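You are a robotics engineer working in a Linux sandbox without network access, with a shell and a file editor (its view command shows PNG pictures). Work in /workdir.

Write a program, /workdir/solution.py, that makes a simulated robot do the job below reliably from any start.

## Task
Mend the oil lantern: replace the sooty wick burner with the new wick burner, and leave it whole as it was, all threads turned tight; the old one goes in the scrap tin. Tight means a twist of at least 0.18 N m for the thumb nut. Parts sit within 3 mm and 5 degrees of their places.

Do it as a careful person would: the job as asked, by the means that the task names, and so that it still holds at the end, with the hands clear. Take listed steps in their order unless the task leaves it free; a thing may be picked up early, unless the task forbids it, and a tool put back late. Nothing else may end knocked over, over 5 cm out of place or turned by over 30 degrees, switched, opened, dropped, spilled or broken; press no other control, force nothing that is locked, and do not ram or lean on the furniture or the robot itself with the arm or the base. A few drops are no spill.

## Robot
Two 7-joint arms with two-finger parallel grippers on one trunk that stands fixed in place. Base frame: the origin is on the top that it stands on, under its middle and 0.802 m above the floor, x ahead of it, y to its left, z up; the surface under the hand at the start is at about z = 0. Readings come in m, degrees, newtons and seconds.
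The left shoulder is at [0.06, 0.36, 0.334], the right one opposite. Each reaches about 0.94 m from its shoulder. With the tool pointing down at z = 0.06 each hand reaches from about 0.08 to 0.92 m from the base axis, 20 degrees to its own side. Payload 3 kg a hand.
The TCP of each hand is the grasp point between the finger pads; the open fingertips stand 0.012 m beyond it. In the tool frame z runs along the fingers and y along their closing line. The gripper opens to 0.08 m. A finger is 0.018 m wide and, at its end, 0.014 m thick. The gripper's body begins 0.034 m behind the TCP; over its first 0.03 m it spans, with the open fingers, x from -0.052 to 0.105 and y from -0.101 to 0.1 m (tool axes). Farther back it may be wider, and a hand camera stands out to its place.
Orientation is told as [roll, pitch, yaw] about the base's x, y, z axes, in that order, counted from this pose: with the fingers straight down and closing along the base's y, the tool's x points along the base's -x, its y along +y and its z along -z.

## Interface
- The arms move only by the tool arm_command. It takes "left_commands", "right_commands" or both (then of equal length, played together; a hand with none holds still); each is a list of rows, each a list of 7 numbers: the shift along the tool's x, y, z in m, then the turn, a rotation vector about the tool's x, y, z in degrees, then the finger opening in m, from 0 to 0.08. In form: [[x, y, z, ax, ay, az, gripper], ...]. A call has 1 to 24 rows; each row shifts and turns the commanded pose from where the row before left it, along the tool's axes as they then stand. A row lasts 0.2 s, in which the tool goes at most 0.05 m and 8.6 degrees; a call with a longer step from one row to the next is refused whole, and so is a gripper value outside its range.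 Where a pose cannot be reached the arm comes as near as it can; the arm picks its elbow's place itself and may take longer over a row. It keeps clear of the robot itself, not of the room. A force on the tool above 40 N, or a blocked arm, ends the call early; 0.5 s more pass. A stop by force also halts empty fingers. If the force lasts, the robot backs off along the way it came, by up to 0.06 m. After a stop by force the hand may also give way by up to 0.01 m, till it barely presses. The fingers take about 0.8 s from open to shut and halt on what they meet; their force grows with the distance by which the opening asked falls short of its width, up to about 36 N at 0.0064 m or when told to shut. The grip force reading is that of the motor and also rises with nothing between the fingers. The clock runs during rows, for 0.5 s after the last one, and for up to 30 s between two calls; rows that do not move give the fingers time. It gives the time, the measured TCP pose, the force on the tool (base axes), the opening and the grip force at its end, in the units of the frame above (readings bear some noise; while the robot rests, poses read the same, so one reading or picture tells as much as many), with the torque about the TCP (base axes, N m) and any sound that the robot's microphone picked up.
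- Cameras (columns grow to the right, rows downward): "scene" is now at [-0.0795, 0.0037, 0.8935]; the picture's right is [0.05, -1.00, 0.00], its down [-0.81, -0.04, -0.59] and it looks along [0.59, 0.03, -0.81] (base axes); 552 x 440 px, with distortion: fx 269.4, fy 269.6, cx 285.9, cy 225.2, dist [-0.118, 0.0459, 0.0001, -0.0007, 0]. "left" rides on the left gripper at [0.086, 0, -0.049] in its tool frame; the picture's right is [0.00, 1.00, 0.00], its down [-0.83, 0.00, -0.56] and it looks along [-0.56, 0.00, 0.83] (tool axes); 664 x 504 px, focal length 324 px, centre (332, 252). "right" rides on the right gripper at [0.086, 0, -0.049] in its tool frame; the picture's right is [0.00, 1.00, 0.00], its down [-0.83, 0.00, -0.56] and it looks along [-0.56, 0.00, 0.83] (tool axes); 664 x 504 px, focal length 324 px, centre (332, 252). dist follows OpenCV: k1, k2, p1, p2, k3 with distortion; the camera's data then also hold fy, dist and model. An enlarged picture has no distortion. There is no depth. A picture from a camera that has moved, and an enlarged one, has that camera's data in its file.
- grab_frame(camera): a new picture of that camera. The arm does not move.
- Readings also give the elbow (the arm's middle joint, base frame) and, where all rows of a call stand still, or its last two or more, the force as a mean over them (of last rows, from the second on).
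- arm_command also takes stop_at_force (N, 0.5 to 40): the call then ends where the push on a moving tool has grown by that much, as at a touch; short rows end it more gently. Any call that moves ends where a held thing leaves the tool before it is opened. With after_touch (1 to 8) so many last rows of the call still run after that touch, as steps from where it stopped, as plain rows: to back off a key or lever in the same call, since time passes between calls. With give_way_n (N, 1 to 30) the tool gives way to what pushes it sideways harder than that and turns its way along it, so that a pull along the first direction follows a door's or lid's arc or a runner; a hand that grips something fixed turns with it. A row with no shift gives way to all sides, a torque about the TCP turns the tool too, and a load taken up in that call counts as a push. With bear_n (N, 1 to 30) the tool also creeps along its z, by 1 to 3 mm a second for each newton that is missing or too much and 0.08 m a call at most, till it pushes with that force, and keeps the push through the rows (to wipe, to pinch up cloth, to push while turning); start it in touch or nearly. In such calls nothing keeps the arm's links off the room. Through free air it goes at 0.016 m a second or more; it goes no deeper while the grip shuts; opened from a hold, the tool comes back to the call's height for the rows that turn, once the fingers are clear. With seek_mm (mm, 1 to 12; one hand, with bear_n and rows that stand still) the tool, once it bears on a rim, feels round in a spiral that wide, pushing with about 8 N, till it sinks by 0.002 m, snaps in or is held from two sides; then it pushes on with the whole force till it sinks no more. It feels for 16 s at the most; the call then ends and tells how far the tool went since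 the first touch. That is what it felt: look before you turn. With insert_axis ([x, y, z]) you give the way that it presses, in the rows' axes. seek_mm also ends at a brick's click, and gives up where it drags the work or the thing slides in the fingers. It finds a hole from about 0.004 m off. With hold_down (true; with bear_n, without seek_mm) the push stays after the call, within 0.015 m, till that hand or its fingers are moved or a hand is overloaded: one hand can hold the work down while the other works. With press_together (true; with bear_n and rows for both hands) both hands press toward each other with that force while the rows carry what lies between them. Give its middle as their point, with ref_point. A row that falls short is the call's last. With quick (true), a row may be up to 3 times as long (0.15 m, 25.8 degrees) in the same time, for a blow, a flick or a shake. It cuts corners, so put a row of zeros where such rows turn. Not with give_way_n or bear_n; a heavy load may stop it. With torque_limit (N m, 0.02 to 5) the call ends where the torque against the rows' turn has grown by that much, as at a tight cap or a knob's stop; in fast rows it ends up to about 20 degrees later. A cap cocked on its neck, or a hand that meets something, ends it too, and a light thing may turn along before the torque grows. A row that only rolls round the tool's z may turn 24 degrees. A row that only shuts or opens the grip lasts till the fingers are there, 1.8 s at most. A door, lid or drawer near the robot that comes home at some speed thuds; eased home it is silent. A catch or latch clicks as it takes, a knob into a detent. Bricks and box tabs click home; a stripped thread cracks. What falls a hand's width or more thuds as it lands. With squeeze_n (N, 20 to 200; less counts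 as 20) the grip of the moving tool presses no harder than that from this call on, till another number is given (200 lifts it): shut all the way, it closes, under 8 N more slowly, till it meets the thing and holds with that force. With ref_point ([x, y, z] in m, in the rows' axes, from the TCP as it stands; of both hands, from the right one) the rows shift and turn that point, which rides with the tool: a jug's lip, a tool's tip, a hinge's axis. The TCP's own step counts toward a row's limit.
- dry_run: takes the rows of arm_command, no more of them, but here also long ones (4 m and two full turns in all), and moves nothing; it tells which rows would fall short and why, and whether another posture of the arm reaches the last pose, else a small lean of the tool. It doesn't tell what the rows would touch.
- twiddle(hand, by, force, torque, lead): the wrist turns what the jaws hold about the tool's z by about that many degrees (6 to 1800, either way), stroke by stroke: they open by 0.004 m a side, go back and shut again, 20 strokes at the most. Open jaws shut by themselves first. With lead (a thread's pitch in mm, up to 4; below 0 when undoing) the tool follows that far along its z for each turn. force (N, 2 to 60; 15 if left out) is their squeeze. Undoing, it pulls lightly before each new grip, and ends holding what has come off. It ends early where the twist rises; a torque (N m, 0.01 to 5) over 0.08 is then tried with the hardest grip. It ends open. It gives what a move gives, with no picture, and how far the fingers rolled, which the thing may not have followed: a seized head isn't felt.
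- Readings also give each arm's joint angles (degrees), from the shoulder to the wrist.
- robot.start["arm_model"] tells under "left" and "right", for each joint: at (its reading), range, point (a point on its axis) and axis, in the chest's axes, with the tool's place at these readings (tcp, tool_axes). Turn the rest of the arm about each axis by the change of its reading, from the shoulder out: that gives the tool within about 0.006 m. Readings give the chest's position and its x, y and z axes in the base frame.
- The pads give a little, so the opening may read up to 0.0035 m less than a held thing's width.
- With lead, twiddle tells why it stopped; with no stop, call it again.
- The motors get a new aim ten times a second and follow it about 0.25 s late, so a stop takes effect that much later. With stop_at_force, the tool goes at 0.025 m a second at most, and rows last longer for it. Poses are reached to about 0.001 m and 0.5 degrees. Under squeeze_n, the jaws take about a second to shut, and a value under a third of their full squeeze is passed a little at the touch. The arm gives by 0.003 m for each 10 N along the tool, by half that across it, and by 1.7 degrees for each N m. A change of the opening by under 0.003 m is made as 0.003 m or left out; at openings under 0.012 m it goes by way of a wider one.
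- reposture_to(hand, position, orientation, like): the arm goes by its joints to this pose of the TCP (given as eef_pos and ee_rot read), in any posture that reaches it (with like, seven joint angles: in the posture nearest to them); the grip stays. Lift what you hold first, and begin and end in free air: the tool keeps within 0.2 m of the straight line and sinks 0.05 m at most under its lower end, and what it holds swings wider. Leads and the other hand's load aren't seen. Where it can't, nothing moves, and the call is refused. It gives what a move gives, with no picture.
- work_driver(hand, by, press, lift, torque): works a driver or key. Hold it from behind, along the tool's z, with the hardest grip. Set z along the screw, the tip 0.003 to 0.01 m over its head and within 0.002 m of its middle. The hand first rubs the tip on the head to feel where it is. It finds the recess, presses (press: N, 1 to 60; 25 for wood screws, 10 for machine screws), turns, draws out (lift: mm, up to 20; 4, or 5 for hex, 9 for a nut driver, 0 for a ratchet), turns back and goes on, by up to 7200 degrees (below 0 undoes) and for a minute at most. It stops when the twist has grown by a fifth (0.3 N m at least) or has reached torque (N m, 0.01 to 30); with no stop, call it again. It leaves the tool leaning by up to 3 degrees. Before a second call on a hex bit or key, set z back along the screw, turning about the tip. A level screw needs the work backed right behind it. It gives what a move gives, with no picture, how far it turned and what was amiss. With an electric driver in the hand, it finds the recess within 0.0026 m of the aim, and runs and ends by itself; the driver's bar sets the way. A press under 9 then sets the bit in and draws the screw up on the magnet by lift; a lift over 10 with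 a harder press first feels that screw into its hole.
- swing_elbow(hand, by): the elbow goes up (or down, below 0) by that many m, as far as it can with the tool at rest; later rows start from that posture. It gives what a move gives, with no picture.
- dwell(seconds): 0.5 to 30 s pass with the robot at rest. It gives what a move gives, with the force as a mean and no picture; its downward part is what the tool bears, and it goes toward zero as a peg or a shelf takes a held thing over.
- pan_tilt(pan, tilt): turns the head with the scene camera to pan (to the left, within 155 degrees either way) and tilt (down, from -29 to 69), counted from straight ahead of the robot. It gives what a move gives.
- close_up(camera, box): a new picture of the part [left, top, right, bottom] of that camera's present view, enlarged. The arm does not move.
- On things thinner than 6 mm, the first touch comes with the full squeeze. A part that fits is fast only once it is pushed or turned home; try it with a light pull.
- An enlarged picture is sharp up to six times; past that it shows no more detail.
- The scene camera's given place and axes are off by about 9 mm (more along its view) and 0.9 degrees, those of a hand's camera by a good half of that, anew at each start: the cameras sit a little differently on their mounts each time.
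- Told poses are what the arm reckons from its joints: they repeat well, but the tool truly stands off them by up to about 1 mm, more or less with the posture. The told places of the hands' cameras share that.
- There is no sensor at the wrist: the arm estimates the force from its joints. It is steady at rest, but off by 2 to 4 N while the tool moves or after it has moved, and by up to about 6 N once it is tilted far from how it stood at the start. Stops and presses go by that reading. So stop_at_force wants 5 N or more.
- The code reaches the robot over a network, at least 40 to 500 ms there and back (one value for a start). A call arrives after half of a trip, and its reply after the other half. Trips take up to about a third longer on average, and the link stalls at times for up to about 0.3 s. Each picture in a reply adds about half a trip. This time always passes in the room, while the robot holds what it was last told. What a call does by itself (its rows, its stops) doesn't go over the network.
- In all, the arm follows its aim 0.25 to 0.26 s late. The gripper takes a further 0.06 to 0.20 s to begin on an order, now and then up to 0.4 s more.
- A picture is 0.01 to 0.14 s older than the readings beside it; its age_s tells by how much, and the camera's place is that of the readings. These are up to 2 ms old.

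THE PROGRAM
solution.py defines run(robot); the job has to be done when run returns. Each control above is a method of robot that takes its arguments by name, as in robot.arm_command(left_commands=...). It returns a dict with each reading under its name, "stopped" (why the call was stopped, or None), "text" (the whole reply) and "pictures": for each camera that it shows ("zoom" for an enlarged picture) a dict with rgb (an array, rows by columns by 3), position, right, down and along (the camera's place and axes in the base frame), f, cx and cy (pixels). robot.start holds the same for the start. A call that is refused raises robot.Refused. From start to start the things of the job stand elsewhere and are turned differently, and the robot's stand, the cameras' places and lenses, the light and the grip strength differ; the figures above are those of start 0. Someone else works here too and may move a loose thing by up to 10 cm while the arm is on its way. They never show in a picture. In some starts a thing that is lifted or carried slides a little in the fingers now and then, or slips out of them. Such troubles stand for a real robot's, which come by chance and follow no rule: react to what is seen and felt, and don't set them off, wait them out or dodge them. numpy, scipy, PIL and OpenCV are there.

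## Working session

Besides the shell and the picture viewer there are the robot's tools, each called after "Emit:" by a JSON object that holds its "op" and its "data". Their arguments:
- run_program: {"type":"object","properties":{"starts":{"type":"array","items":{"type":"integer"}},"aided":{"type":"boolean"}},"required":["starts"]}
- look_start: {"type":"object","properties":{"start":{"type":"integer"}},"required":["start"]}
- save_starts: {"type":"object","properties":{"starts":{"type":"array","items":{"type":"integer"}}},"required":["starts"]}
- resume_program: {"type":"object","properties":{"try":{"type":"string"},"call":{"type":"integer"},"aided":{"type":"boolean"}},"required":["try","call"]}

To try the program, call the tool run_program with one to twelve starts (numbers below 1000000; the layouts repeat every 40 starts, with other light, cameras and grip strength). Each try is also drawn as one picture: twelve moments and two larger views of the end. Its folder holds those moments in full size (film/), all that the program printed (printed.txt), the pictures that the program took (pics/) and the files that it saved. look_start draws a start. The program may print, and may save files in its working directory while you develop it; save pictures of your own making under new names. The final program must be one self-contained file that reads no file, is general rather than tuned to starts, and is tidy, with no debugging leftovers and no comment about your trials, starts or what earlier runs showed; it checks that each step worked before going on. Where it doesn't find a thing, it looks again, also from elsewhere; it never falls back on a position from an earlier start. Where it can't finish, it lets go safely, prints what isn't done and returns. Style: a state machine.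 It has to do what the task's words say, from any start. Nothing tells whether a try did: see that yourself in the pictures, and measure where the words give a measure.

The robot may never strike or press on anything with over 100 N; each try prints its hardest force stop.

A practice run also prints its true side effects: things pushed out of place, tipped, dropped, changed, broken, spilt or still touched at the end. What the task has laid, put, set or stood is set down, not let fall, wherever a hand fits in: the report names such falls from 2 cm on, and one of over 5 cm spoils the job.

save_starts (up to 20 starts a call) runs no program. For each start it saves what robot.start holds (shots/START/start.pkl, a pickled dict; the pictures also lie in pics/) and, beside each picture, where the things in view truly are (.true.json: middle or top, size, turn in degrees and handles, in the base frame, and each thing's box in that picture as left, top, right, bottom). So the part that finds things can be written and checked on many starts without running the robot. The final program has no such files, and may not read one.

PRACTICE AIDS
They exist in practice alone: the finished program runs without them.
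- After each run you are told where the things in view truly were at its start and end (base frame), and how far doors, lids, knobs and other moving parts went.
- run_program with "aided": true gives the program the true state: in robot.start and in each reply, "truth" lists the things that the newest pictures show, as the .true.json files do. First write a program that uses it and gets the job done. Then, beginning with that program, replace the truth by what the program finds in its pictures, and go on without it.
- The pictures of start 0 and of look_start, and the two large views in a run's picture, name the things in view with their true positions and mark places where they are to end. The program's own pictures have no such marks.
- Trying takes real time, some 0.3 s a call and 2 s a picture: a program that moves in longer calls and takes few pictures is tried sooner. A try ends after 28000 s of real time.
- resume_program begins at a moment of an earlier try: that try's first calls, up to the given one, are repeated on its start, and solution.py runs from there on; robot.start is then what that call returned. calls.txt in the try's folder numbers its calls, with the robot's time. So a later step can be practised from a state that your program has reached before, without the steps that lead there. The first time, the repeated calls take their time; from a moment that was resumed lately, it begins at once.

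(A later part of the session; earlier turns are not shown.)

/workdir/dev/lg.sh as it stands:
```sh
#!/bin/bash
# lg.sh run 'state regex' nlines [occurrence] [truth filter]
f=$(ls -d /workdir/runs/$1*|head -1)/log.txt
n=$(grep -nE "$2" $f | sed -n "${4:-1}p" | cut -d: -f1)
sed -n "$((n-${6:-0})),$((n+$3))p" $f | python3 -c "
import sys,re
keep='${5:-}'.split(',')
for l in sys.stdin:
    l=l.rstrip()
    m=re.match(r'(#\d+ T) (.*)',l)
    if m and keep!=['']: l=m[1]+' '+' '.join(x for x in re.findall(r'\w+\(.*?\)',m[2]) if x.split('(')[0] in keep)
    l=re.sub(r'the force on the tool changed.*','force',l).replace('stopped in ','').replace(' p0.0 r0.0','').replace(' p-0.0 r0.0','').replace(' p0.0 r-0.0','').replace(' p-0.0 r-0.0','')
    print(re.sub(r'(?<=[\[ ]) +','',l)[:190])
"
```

```bash
cd /workdir/dev; N=60 python3 rc.py 040_start57 | tail -42 | cut -c1-150 | grep -v RETRIEVE@ | head -30; ./lg.sh 040_start57 '== SHOVE' 10 1 hd | cut -c1-150;  N=60 python3 rc.py 040_start58 | tail -32 | cut -c1-150 | head -24
```

```text
   SHOVE@300
    [92] q0.67 11.7s tilt137 head-121 mid[690. -43. 28.] T hd(692,-40,-15 y-17 t138)
   SHOVE@317
    [94] q0.69 14.1s tilt110 head-112 mid[688. -30. 31.] T hd(691,-25,-1 y-22 t110)
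   SHOVE@334
SHOVE: the hand was stopped on its way #341 at [724, 59, 203]
    [96] q0.67 14.1s tilt109 head-112 mid[689. -31. 30.] T hd(691,-25,-1 y-22 t110)
   SHOVE@349
SHOVE: the hand was stopped on its way #356 at [756, -10, 203]
    [98] q0.66 14.4s tilt109 head-111 mid[689. -30. 30.] T hd(691,-25,-1 y-22 t110)
   SHOVE@364
    [100] q0.92 12.4s tilt1 head-111 mid[714. 32. 35.] T hd(715,32,10 y-21)
   #408 SCRAP  J40,39,-3,73,2,90,-0  heard: thud
TESTDROP sooty burner True 0.07982392308377094
SCRAP: the sooty burner slipped out of the fingers #410 at [580, 37, 235]
    [105] q0.68 5.9s tilt89 head-54 mid[496. 66. 27.] T old(497,66,8 y-144 t90)
   SHOVE@417
SHOVE: there is no room to get at the sooty burner #416 at [640, 30, 202]
    [107] q0.73 4.3s tilt89 head-55 mid[496. 66. 26.] T old(497,66,8 y-144 t90)
   SHOVE@424
SHOVE: there is no room to get at the sooty burner #423 at [542, 71, 203]
    [109] q0.85 3.9s tilt90 head-54 mid[496. 66. 27.] T old(497,66,8 y-144 t90)
   SHOVE@431
SHOVE: there is no room to get at the sooty burner #430 at [541, 102, 203]
    [111] q0.78 3.4s tilt91 head-54 mid[496. 66. 26.] T old(497,66,8 y-144 t90)
   SHOVE@438
SHOVE: there is no room to get at the sooty burner #437 at [543, 87, 203]
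    [113] q0.77 4.2s tilt90 head-55 mid[496. 66. 26.] T old(497,66,8 y-144 t90)
   SHOVE@445
SHOVE: there is no room to get at the sooty burner #444 at [541, 71, 203]
== SHOVE hood t=502 call 268
#269 524s r 2r (634.1,-116.6,202.8) y161.8 p-0.0 r0.1 e[-0.2 0. -0.3] [-0. 0. 0.] F[0.4 -0.2 -2.3] Tz0.11 w0.0/0 J9,22,15,110,-8,49,-134
#270 527s r 17r (640.4,-248.8,203.0) y70.3 e[-0.1 -0.1 0.4] [0.3 -0.3 -0.2] F[0.4 0.1 -1.7] Tz-0.03 w0.0/0 J10,16,1,118,0,46,-60
#271 529s r 7r (640.5,-248.9,107.7) y70.3 e[-0.2 0.2 -0.2] [-0.2 -0.2 -0.1] F[1.2 -0.1 0.1] Tz-0.02 w0.0/0 J10,26,1,119,-0,35,-59
#272 533s r 16r (640.5,-248.9,47.7) y70.3 e[0.2 -0.5 0.5] [-0.1 0.2 -0.2] F[-0.1 1.6 -1.3] Tz0.05 w0.0/0 J12,34,-1,117,0,29,-60 stop8
#273 538s r 19r (659.7,-195.3,47.8) y70.3 e[-0.5 0.4 -0.2] [-0.1 0.2 -0.2] F[-0.3 -0.2 -1.8] Tz0.01 w0.0/0 J16,38,-0,110,-0,32,-55 stop10
#274 542s r 19r (678.9,-141.4,47.6) y70.3 e[-0.2 -0.7 -0.1] [-0.1 0.3 0.2] F[0. -2.5 -1.3] Tz-0.03 w0.0/0 J19,42,0,101,-0,37,-50 stop10
#275 546s r 16r (640.4,-248.8,47.6) y70.3 e[0.4 -0. -0.5] [-0.1 -0. 0.2] F[1.6 1.6 -1.9] Tz-0.01 w0.0/0 J10,34,0,117,-0,29,-59
#276 548s r 8r (640.6,-248.8,203.0) y70.2 p0.0 r0.1 e[-0.1 0.3 -0.5] [0.1 -0. 0.1] F[0.4 0. -1.8] Tz-0.1 w0.0/0 J10,16,1,117,-0,47,-59
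== NEXT_TASK hood t=548 call 276
#277 549s r 2r (640.5,-248.6,202.7) y70.3 p0.0 r0.1 e[0.1 -0.5 -0.1] [0. -0. 0.1] F[0.6 0.4 -2.1] Tz-0.07 w52.2/52 J10,16,1,117,-0,47,-59
   RETRIEVE@406
   SHOVE@406
   #412 SHOVE  J46,43,-18,98,18,42,91 stop10 heard: thud, thud, thud, thud
    [107] q0.11 4.2s tilt135 head-13 mid[644. -25. 176.] T old(2275,-539,-802 y120)
    [109] q0.29 8.4s tilt89 head-120 mid[779. 254. 25.] T old(2275,-539,-802 y120)
HUNT: the hand was stopped on its way #439 at [469, -331, 419]
    [111] q0.15 4.6s tilt117 head-122 mid[636. -31. 172.] T old(2275,-539,-802 y120)
    [113] q0.31 9.5s tilt83 head-150 mid[785. 253. 17.] T old(2275,-539,-802 y120)
HUNT: the hand was stopped on its way #461 at [470, -330, 420]
    [115] q0.13 7.0s tilt2 head-135 mid[631. -28. 180.] T old(2275,-539,-802 y120)
    [117] q0.19 11.7s tilt103 head-93 mid[780. 145. 12.] T old(2275,-539,-802 y120)
    [119] q0.22 2.9s tilt38 head-142 mid[810. 181. 37.] T old(2275,-539,-802 y120)
HUNT: cannot find the sooty burner #484 at [805, 118, 203]
    [121] q0.11 7.5s tilt124 head-81 mid[635. -47. 171.] T old(2275,-539,-802 y120)
    [123] q0.34 12.2s tilt95 head-31 mid[788. 250. 21.] T old(2275,-539,-802 y120)
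HUNT: the hand was stopped on its way #508 at [470, -330, 421]
    [125] q0.14 6.0s tilt76 head-122 mid[782. 89. 20.] T old(2275,-539,-802 y120)
    [127] q0.32 13.3s tilt92 head-117 mid[779. 247. 21.] T old(2275,-539,-802 y120)
HUNT: the hand was stopped on its way #530 at [470, -330, 420]
    [129] q0.15 6.0s tilt30 head95 mid[772. 80. 39.] T old(2275,-539,-802 y120)
    [131] q0.29 13.7s tilt85 head140 mid[786. 250. 14.] T old(2275,-539,-802 y120)
HUNT: the hand was stopped on its way #553 at [470, -330, 420]
    [133] q0.12 4.3s tilt121 head-82 mid[634. -47. 171.] T old(2275,-539,-802 y120)
    [135] q0.33 8.9s tilt98 head153 mid[792. 257. 16.] T old(2275,-539,-802 y120)
```

```bash
cd /workdir; ls; ls dev; wc -l dev/core.py; sed -n 1,420p dev/core.py
```

```text
__pycache__
cues.py
dev
e1.py
e2.py
e3.py
lib0.py
mont.py
pics
runs
shots
solution.py
start0
summ.py
sv.py
v
ch.py
core.py
core_021.py
core_028.py
core_031.py
core_034.py
core_037.py
dims.py
dims2.py
dims3.py
dims4.py
ex.sh
hook.py
inj.py
inj2.py
jt.py
lg.sh
lh.py
mk.sh
mounts.pkl
off.py
ov.py
rc.py
res.py
st.py
st2.py
t1.py
t10.py
t11.py
t12.py
t13.py
t14.py
t15.py
t16.py
t17.py
t18.py
t2.py
t3.py
t4.py
t5.py
t6.py
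t7.py
t8.py
t9.py
t_survey.py
tz.py
tz2.py
util.py
vis0.py
x1.py
x2.py
x3.py
x4.py
1528 dev/core.py
"""Mend the oil lantern: take it apart, swap its wick burner, and put it together again.

The right arm does the work and its hand camera guides it: things are found by fitting the outlines
of their known shapes to the pictures. Lengths are in metres and angles in degrees. A pose is a 4 x 4
matrix; that of a thing lies at the middle of its foot, that of the hand is upright while the fingers
point down, with x the way the camera looks and y along the closing line.
"""
from collections import Counter, namedtuple
from contextlib import suppress
from enum import Enum, auto
from functools import lru_cache
from itertools import product
from typing import NamedTuple

import cv2
import numpy as np
from numpy.linalg import inv, norm
from scipy.ndimage import gaussian_filter1d
from scipy.spatial import ConvexHull
from scipy.spatial.transform import Rotation


class Setback(Exception):
    """A step did not work, so the task in hand has to be taken up afresh."""


# ---------------------------------------------------------------------------------------- geometry

def rigid(shift=(0, 0, 0), turn=(0, 0, 0)):
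    pose = np.eye(4)
    pose[:3, :3] = Rotation.from_rotvec(turn, degrees=True).as_matrix()
    pose[:3, 3] = shift
    return pose


def stance(position, yaw=0.0, pitch=0.0, roll=0.0):
    pose = rigid(position)
    pose[:3, :3] = Rotation.from_euler("xyz", (roll, pitch, yaw), degrees=True).as_matrix()
    return pose


def angles(pose):
    """Yaw, pitch and roll, with the yaw counted along the wrist's range of travel."""
    roll, pitch, yaw = Rotation.from_matrix(pose[:3, :3]).as_euler("xyz", degrees=True)
    return np.array([(yaw + 125) % 360 - 125, pitch, roll])


def coordinates(pose):
    return np.r_[pose[:3, 3], angles(pose)]


def yaw_of(pose):
    return angles(pose)[0]


def tilt_of(pose):
    return np.degrees(np.arccos(np.clip(pose[2, 2], -1, 1)))


def heading_of(vector):
    return np.degrees(np.arctan2(vector[1], vector[0]))


def turn_between(first, second):
    """The lesser turn from the one yaw to the other."""
    return (second - first + 180) % 360 - 180


def raised(pose, height):
    return rigid((0, 0, height)) @ pose


def carry(pose, points):
    return np.asarray(points) @ pose[:3, :3].T + pose[:3, 3]


def unit(angle):
    return np.stack([np.cos(np.radians(angle)), np.sin(np.radians(angle))], -1)


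def ticks(reach, step):
    return np.arange(-round(reach / step), round(reach / step) + 1) * step


def lattice(xs, ys, zs=(0.0,)):
    return np.stack(np.meshgrid(xs, ys, zs), -1).reshape(-1, 3)


# ------------------------------------------------------------------------------------------ shapes
# A shape is a list of convex parts. A part's cue names what sets it off from its surroundings
# ("-" for the lack of it, None for a part that only hides others); a flat mark is not solid.
# Of an arc, only the stretch of outline counts that faces up (1) or down (-1) the shape's axis.

Part = namedtuple("Part", "points cue solid arc", defaults=(True, 0))


def lathe(cue, *profile, x=0.0, arc=0):
    ring = unit(np.arange(0, 360, 7.5))
    points = [np.c_[ring * radius + (x, 0), np.full(len(ring), z)] for radius, z in profile]
    return Part(np.vstack(points), cue, len(profile) > 1, arc)


def block(cue, half_x, half_y, low, high, rounding=0.0):
    corners = lattice((rounding - half_x, half_x - rounding), (rounding - half_y, half_y - rounding), (low, high))
    if rounding:
        corners = np.vstack([corners + (*rounding * way, 0) for way in unit(np.arange(0, 360, 30))])
    return Part(corners, cue)


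def placed(shape, pose, seen=True):
    parts = [part._replace(points=carry(pose, part.points)) for part in shape]
    return parts if seen else [Part(part.points, None) for part in parts]


def points_of(shape, pose):
    return carry(pose, np.vstack([part.points for part in shape]))


def lowest(shape, pose):
    return points_of(shape, pose)[:, 2].min()


LEVEL = 0.01  # top of the work board
DECK, RING_TOP, POST_TOP, PLATE_TOP, STUD_TOP = 0.04, 0.0483, 0.1412, 0.1452, 0.156
POST_X, BASE_RADIUS, KNOB_RADIUS = 0.052, 0.0677, 0.0195
THREAD_LENGTH, THREAD_PITCH = 0.006, 0.001
TIN_FLOOR, TIN_RIM = 0.004, 0.03
LOWEST_GRIP = 0.017  # of the TCP over the board
TIN_HALF, BOARD_HALF = np.array([0.065, 0.05]), np.array([0.185, 0.45])

BOARD = [block("grey", *BOARD_HALF, -0.001, 0.0)]
TIN = [block("red", *TIN_HALF, 0.0, TIN_RIM, rounding=0.01)]
FRAME = [lathe("green", (BASE_RADIUS, 0.028), (0.058, DECK)), lathe("-light", (0.0283, RING_TOP))]
FRAME += [lathe("green", (0.00495, DECK), (0.00495, POST_TOP), x=x) for x in (-POST_X, POST_X)]
POSTS = lattice((-POST_X, POST_X), (0,), np.arange(STUD_TOP - 0.003, DECK, -0.005))
SOCKET = [lathe("light", (0.0151, 0.0503)), lathe("-light", (0.0112, 0.0503))]


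def stud(foot, x):
    return lathe("-green", (0.00295, foot), (0.00295, STUD_TOP - 0.001), (0.002, STUD_TOP), x=x)


def burner(body, wick):
    return [lathe(body, (0.0104, 0.0), (0.0104, 0.01)),
            lathe(body, (0.0159, 0.0101), (0.0159, 0.0257), (0.005, 0.0336)),
            lathe(wick, (0.0042, 0.0336), (0.0042, 0.0455))]


class Kind(NamedTuple):
    shape: list
    radius: float
    height: float
    grip: float  # height of the TCP over the foot
    width: float  # opening of the fingers while they hold it
    gap: float  # opening of the fingers to take it
    lead_in: float  # how far it drops from the brink of its seat
    sure: float  # least quality of a fit that counts as seeing it
    plain: float = 0.48  # the same, where it may lie any way up
    squeeze: float = 200


NUT = Kind([lathe("gold", (0.0055, 0.0), (0.0055, 0.004)), lathe("gold", (0.0125, 0.004), (0.0125, 0.0152)),
            lathe("light", (0.0125, 0.0152), arc=-1), lathe("-light", (0.00325, 0.0152)), lathe("-light", (0.00325, 0.0))],
           radius=0.013, height=0.015, grip=0.017, width=0.0245, gap=0.036, lead_in=0.004, sure=0.4)
HOOD = Kind([block("green", 0.06585, 0.02885, 0.0, 0.004),
             lathe(None, (0.016, 0.0041), (KNOB_RADIUS, 0.028), (KNOB_RADIUS, 0.033), (0.008, 0.038))],
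            radius=0.072, height=0.039, grip=0.0275, width=0.037, gap=0.052, lead_in=0.015, sure=0.45)
CHIMNEY = Kind([lathe("glass", (0.0275, 0.0), arc=-1), lathe("-glass", (0.0245, 0.0), arc=1),
                lathe("-glass", (0.0275, 0.1), arc=-1), lathe("glass", (0.0275, 0.1), arc=1),
                lathe(None, (0.0275, 0.0), (0.0275, 0.1))._replace(solid=False)],
               radius=0.028, height=0.1, grip=0.091, width=0.055, gap=0.08, lead_in=0.009, sure=0.22, plain=0.23, squeeze=20)
NEW_BURNER = Kind(burner("gold", "-gold"),
                  radius=0.016, height=0.046, grip=0.0235, width=0.0305, gap=0.048, lead_in=0.01, sure=0.35)
OLD_BURNER = NEW_BURNER._replace(shape=burner("soot", "soot"), sure=0.25)


def resting(kind, place, tilt, heading):
    """The pose of a thing that rests on this place, with its top leaning toward the heading."""
    pose = stance((0, 0, 0), heading, tilt) @ rigid((0, 0, -kind.height / 2), (0, 0, 90))
    return rigid(place) @ raised(pose, -lowest(kind.shape, pose))


def grip_point(kind, pose):
    """Where the TCP goes to take a thing however it lies, with the fingertips clear of what bears it."""
    place = carry(pose, (0, 0, kind.grip))
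    return np.r_[place[:2], max(place[2], lowest(kind.shape, pose) + LOWEST_GRIP)]


def right_way_up(pose, before):
    """The two ends of the chimney look alike; its top is the one that points as before, or the way it fell."""
    end_for_end = pose @ rigid((0, 0, CHIMNEY.height), (180, 0, 0))
    way = before[:3, 2] + np.r_[((pose + end_for_end) / 2 - before)[:2, 3], 0] / CHIMNEY.height * (tilt_of(before) < 45)
    upright = abs(pose[2, 2]) > 0.5
    return pose if (pose[2, 2] if upright else pose[:3, 2] @ way) > 0 else end_for_end


# ------------------------------------------------------------------------------------------ vision

LENS = (-0.086, 0, 0.049)  # in the hand's frame
CUES = {
    "gold": lambda r, g, b, v: np.clip(np.minimum(1.5 * g - 0.5 * r - b, r - b) / v / 0.3, 0, 1),
    "green": lambda r, g, b, v: np.clip((g - np.maximum(r, b)) / v / 0.12, 0, 1),
    "red": lambda r, g, b, v: np.clip((r - 2 * g + b) / v / 0.4, 0, 1),
    "grey": lambda r, g, b, v: np.clip(1.4 - (v - 0.08 - np.minimum(np.minimum(r, g), b)) / v / 0.25, 0, 1),
    "glass": lambda r, g, b, v: np.clip((2 * g - r - b) / v / 0.07, -0.3, 3),
    "soot": lambda r, g, b, v: np.clip((0.75 - v) / 0.3, 0, 1) * np.clip(1.5 - abs(2 * g - r - b) / v / 0.15, 0, 1),
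    "light": lambda r, g, b, v: np.log(v) / 0.5,
}


def sample(image, pixels):
    pixels = pixels.astype(np.float32)
    return cv2.remap(image, pixels[..., 0], pixels[..., 1], cv2.INTER_LINEAR, borderMode=cv2.BORDER_REPLICATE)


def grey_of(picture):
    """The colour that the camera gives to the grey board."""
    colours = picture["rgb"][:2 * len(picture["rgb"]) // 3].reshape(-1, 3).astype(float)
    top = colours.max(1)
    plain = (top - colours.min(1) < 0.2 * top) & (top > np.median(top)) & (top < 252)
    return np.median(colours[plain] if plain.any() else colours, 0)


class Hull:
    """The outline of a convex part in a picture."""

    def __init__(self, pixels):
        self.order = cv2.convexHull(pixels.astype(np.float32), returnPoints=False).ravel()
        self.corners = pixels[self.order]
        sides = np.roll(self.corners, -1, 0) - self.corners
        self.lengths = norm(sides, axis=1) + 1e-9
        self.normals = sides[:, ::-1] * (1, -1) / self.lengths[:, None]

    def covers(self, pixels):
        return (pixels @ self.normals.T - (self.corners * self.normals).sum(1)).max(1) < 2

    def spread(self, points):
        """Points of the part, evenly spread along this outline, with their normals in the picture."""
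        ends = np.cumsum(self.lengths)
        count = int(np.clip(ends[-1] / 4, 12, 150))
        along = (np.arange(count) + 0.5) * ends[-1] / count
        side = np.searchsorted(ends, along)
        share = ((ends[side] - along) / self.lengths[side])[:, None]
        corners = points[self.order]
        return share * corners[side] + (1 - share) * np.roll(corners, -1, 0)[side], self.normals[side]


class View:
    """A picture with its camera. Screens are the outlines of things close in front of the lens."""

    def __init__(self, picture, hand, mount, grey):
        self.hand = hand
        self.told = rigid(carry(hand, LENS))
        axes = np.column_stack([picture[name] for name in ("right", "down", "along")])
        self.told[:3, :3] = Rotation.from_matrix(axes).as_matrix()
        self.camera = self.told @ mount
        self.focal = picture["f"]
        self.centre = np.array([picture["cx"], picture["cy"]]) - 0.5
        self.rgb = (picture["rgb"] / grey).astype(np.float32)
        self.size = np.array(self.rgb.shape[1::-1])
        self.screens = []
        self.cues = {}

    def local(self, points):
        return (points - self.camera[:3, 3]) @ self.camera[:3, :3]

    def pixels(self, points):
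        local = self.local(points)
        return self.centre + self.focal * local[..., :2] / np.maximum(local[..., 2:], 0.01)

    def screen(self, points):
        self.screens.append(Hull(self.pixels(points)))

    def paint_out(self, points):
        """Paints a convex thing over with the board's grey."""
        corners = Hull(self.pixels(points)).corners.astype(np.int32)
        cv2.fillConvexPoly(self.rgb, corners, (1, 1, 1))
        cv2.polylines(self.rgb, [corners], True, (1, 1, 1), 10)
        self.cues = {}

    def shows(self, pixels):
        shown = ((pixels > 3) & (pixels < self.size - 4)).all(1)
        for hull in self.screens:
            shown &= ~hull.covers(pixels)
        return shown

    def cue(self, name, blur=0.7):
        if (name, blur) not in self.cues:
            if name.startswith("-"):
                image = -self.cue(name[1:], blur)
            elif blur > 0.7:
                image = cv2.GaussianBlur(self.cue(name), (0, 0), blur)
            else:
                r, g, b = cv2.split(cv2.GaussianBlur(self.rgb, (0, 0), blur))
                image = CUES[name](r, g, b, np.maximum(np.maximum(r, g), b) + 0.08)
            self.cues[name, blur] = image
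        return self.cues[name, blur]

    def outline(self, shape, pose):
        """Yields the cue, points and picture normals of each stretch of outline that should show."""
        hulls = [Hull(self.pixels(carry(pose, part.points))) for part in shape]
        eye_height = (inv(pose) @ self.camera)[2, 3]
        for part, hull in zip(shape, hulls):
            if part.cue is None:
                continue
            points, normals = hull.spread(part.points)
            pixels = self.pixels(carry(pose, points))
            shown = self.shows(pixels)
            if part.arc:
                way = self.pixels(carry(pose, points + (0, 0, 0.001 * part.arc))) - pixels
                shown &= (way * normals).sum(1) > 0.35 * norm(way, axis=1)
            for other, other_hull in zip(shape, hulls):
                if other.solid and other is not part:
                    heights, z = other.points[:, 2], points[:, 2]
                    in_front = np.where(eye_height > z, heights.max() - z, z - heights.min()) > 1e-4
                    shown &= ~(other_hull.covers(pixels) & (in_front | (other.cue == part.cue)))
            if shown.any():
                yield part.cue, points[shown], normals[shown]

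    def edges(self, cue, pixels, normals, span):
        """How far along each normal the best edge with that cue lies, and whether there is one."""
        steps = ticks(span + 3, 0.5)
        lines = pixels[:, None] + steps[:, None] * normals[:, None]
        level = sample(self.cue(cue), lines)
        if cue.endswith("glass"):
            slope = -gaussian_filter1d(level, 3, axis=1, order=1)
        else:
            slope = norm(gaussian_filter1d(sample(self.rgb, lines), 1.4, axis=1, order=1), axis=2)
        before, here, after, offsets = slope[:, 4:-6], slope[:, 5:-5], slope[:, 6:-4], steps[5:-5]
        fall = level[:, :-10] - level[:, 10:]
        is_edge = (here >= before) & (here > after) & (fall > 0.25)
        score = is_edge * np.minimum(fall, 0.8) * np.sqrt(abs(here)) / (1 + (offsets / span) ** 2)
        best = np.arange(len(pixels)), score.argmax(1)
        bend = np.minimum(before[best] - 2 * here[best] + after[best], -1e-9)
        return offsets[best[1]] + 0.25 * np.clip((before[best] - after[best]) / bend, -1, 1), score[best] > 0

    def contrast(self, shape, pose, shifts, blur):
        """How well the shape stands out from the picture at each of these shifts of its pose, 0 to 1."""
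        total, count = np.zeros(len(shifts)), 10
        for cue, points, normals in self.outline(shape, pose):
            pixels = self.pixels(carry(pose, points[::2]) + shifts[:, None])
            image, step = self.cue(cue, blur), 1.5 * blur * normals[::2]
            total += np.clip(2 * (sample(image, pixels - step) - sample(image, pixels + step)), 0, 1).sum(1)
            count += len(step)
        return total / count


# Slack is how far a fit may shift and turn a pose along and about its own axes.
STANDING = (0.02, 0.02, 0, 0, 0, 0)
TURNING = (0.02, 0.02, 0, 0, 0, 10)
RISING = (0.02, 0.02, 0.02, 0, 0, 0)
FREE = (0.02, 0.02, 0.02, 15, 15, 15)
FIXED = (0, 0, 0, 0, 0, 0)

Sighting = namedtuple("Sighting", "pose quality")


def fit(views, shape, pose, slack, spans=(8, 5, 3, 2), mount_slack=FIXED):
    """Fits the shape's outline to the edges in the views; the quality is the share of it that meets one.

    With mount_slack, the place of the camera on the hand is fitted too and the views are put right.
    """
    scale = np.r_[slack, mount_slack] * np.tile(np.repeat((1, np.pi / 180), 3), 2)
    gone = np.zeros(12)
    for span in spans:
        slopes, misses, count = [np.zeros((0, 12))], [np.zeros(0)], 10
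        for view in views:
            for cue, points, normals in view.outline(shape, pose):
                world = carry(pose, points)
                offsets, seen = view.edges(cue, view.pixels(world), normals, span)
                local = view.local(world)
                depth = local[:, 2:]
                pull = view.focal / depth * np.c_[normals, -(normals * local[:, :2] / depth).sum(1)]
                own = pull @ view.camera[:3, :3].T @ pose[:3, :3]
                slopes.append(np.c_[own, np.cross(points, own), -pull, -np.cross(local, pull)][seen] * scale)
                misses.append(offsets[seen])
                count += len(points)
        slopes, misses = np.vstack(slopes), np.concatenate(misses)
        step = np.zeros(12)
        for width in (span, span / 2, span / 4, span / 4):
            weighted = slopes.T / (1 + ((misses - slopes @ step) / width) ** 2) ** 2 / span
            step = np.linalg.solve(weighted @ slopes + np.eye(12), weighted @ misses - gone)
        gone += step
        change = step * scale
        pose = pose @ rigid(change[:3], np.degrees(change[3:6]))
        for view in views:
            view.camera = view.camera @ rigid(change[6:9], np.degrees(change[9:]))
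    return Sighting(pose, np.sum(abs(misses - slopes @ step) < 1.2) / count)


def locate(views, shape, guesses, shifts, slack, blur=3, tries=4, avoid=(), credible=lambda pose: True):
    """Tries every guess at every shift, except at the places to avoid, and fits from the likeliest."""
    ranked = []
    for guess in guesses:
        scores = sum(view.contrast(shape, guess, shifts, blur) for view in views)
        for place in avoid:
            scores[norm(points_of(shape, guess).mean(0) + shifts - place, axis=1) < 0.022] = 0
        ranked.append((scores.max(), rigid(shifts[scores.argmax()]) @ guess))
    ranked.sort(key=lambda entry: -entry[0])
    fits = [fit(views, shape, pose, slack, (4 * blur, 2 * blur, 4, 3, 2)) for _, pose in ranked[:tries]]
    return max((Sighting(pose, quality * credible(pose)) for pose, quality in fits), key=lambda seen: seen.quality)


def search(views, shape, places, yaws=None, blur=3):
    """Seeks an upright shape within 0.05 m of any of these places."""
    guesses = [stance(place, yaw) for place in places for yaw in ((0,) if yaws is None else yaws)]
    offsets = ticks(0.05, blur / 700)
    return locate(views, shape, guesses, lattice(offsets, offsets), STANDING if yaws is None else TURNING, blur)


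# --------------------------------------------------------------------------------------------- arm

TOOL_AXES = np.array([-1, 1, -1])
FULLY_OPEN = 0.08
PALM, WRIST = 0.034, 0.21  # behind the TCP


class Hand:
    """Moves one hand, and keeps count of the pose that it was last told to take (its aim)."""
```

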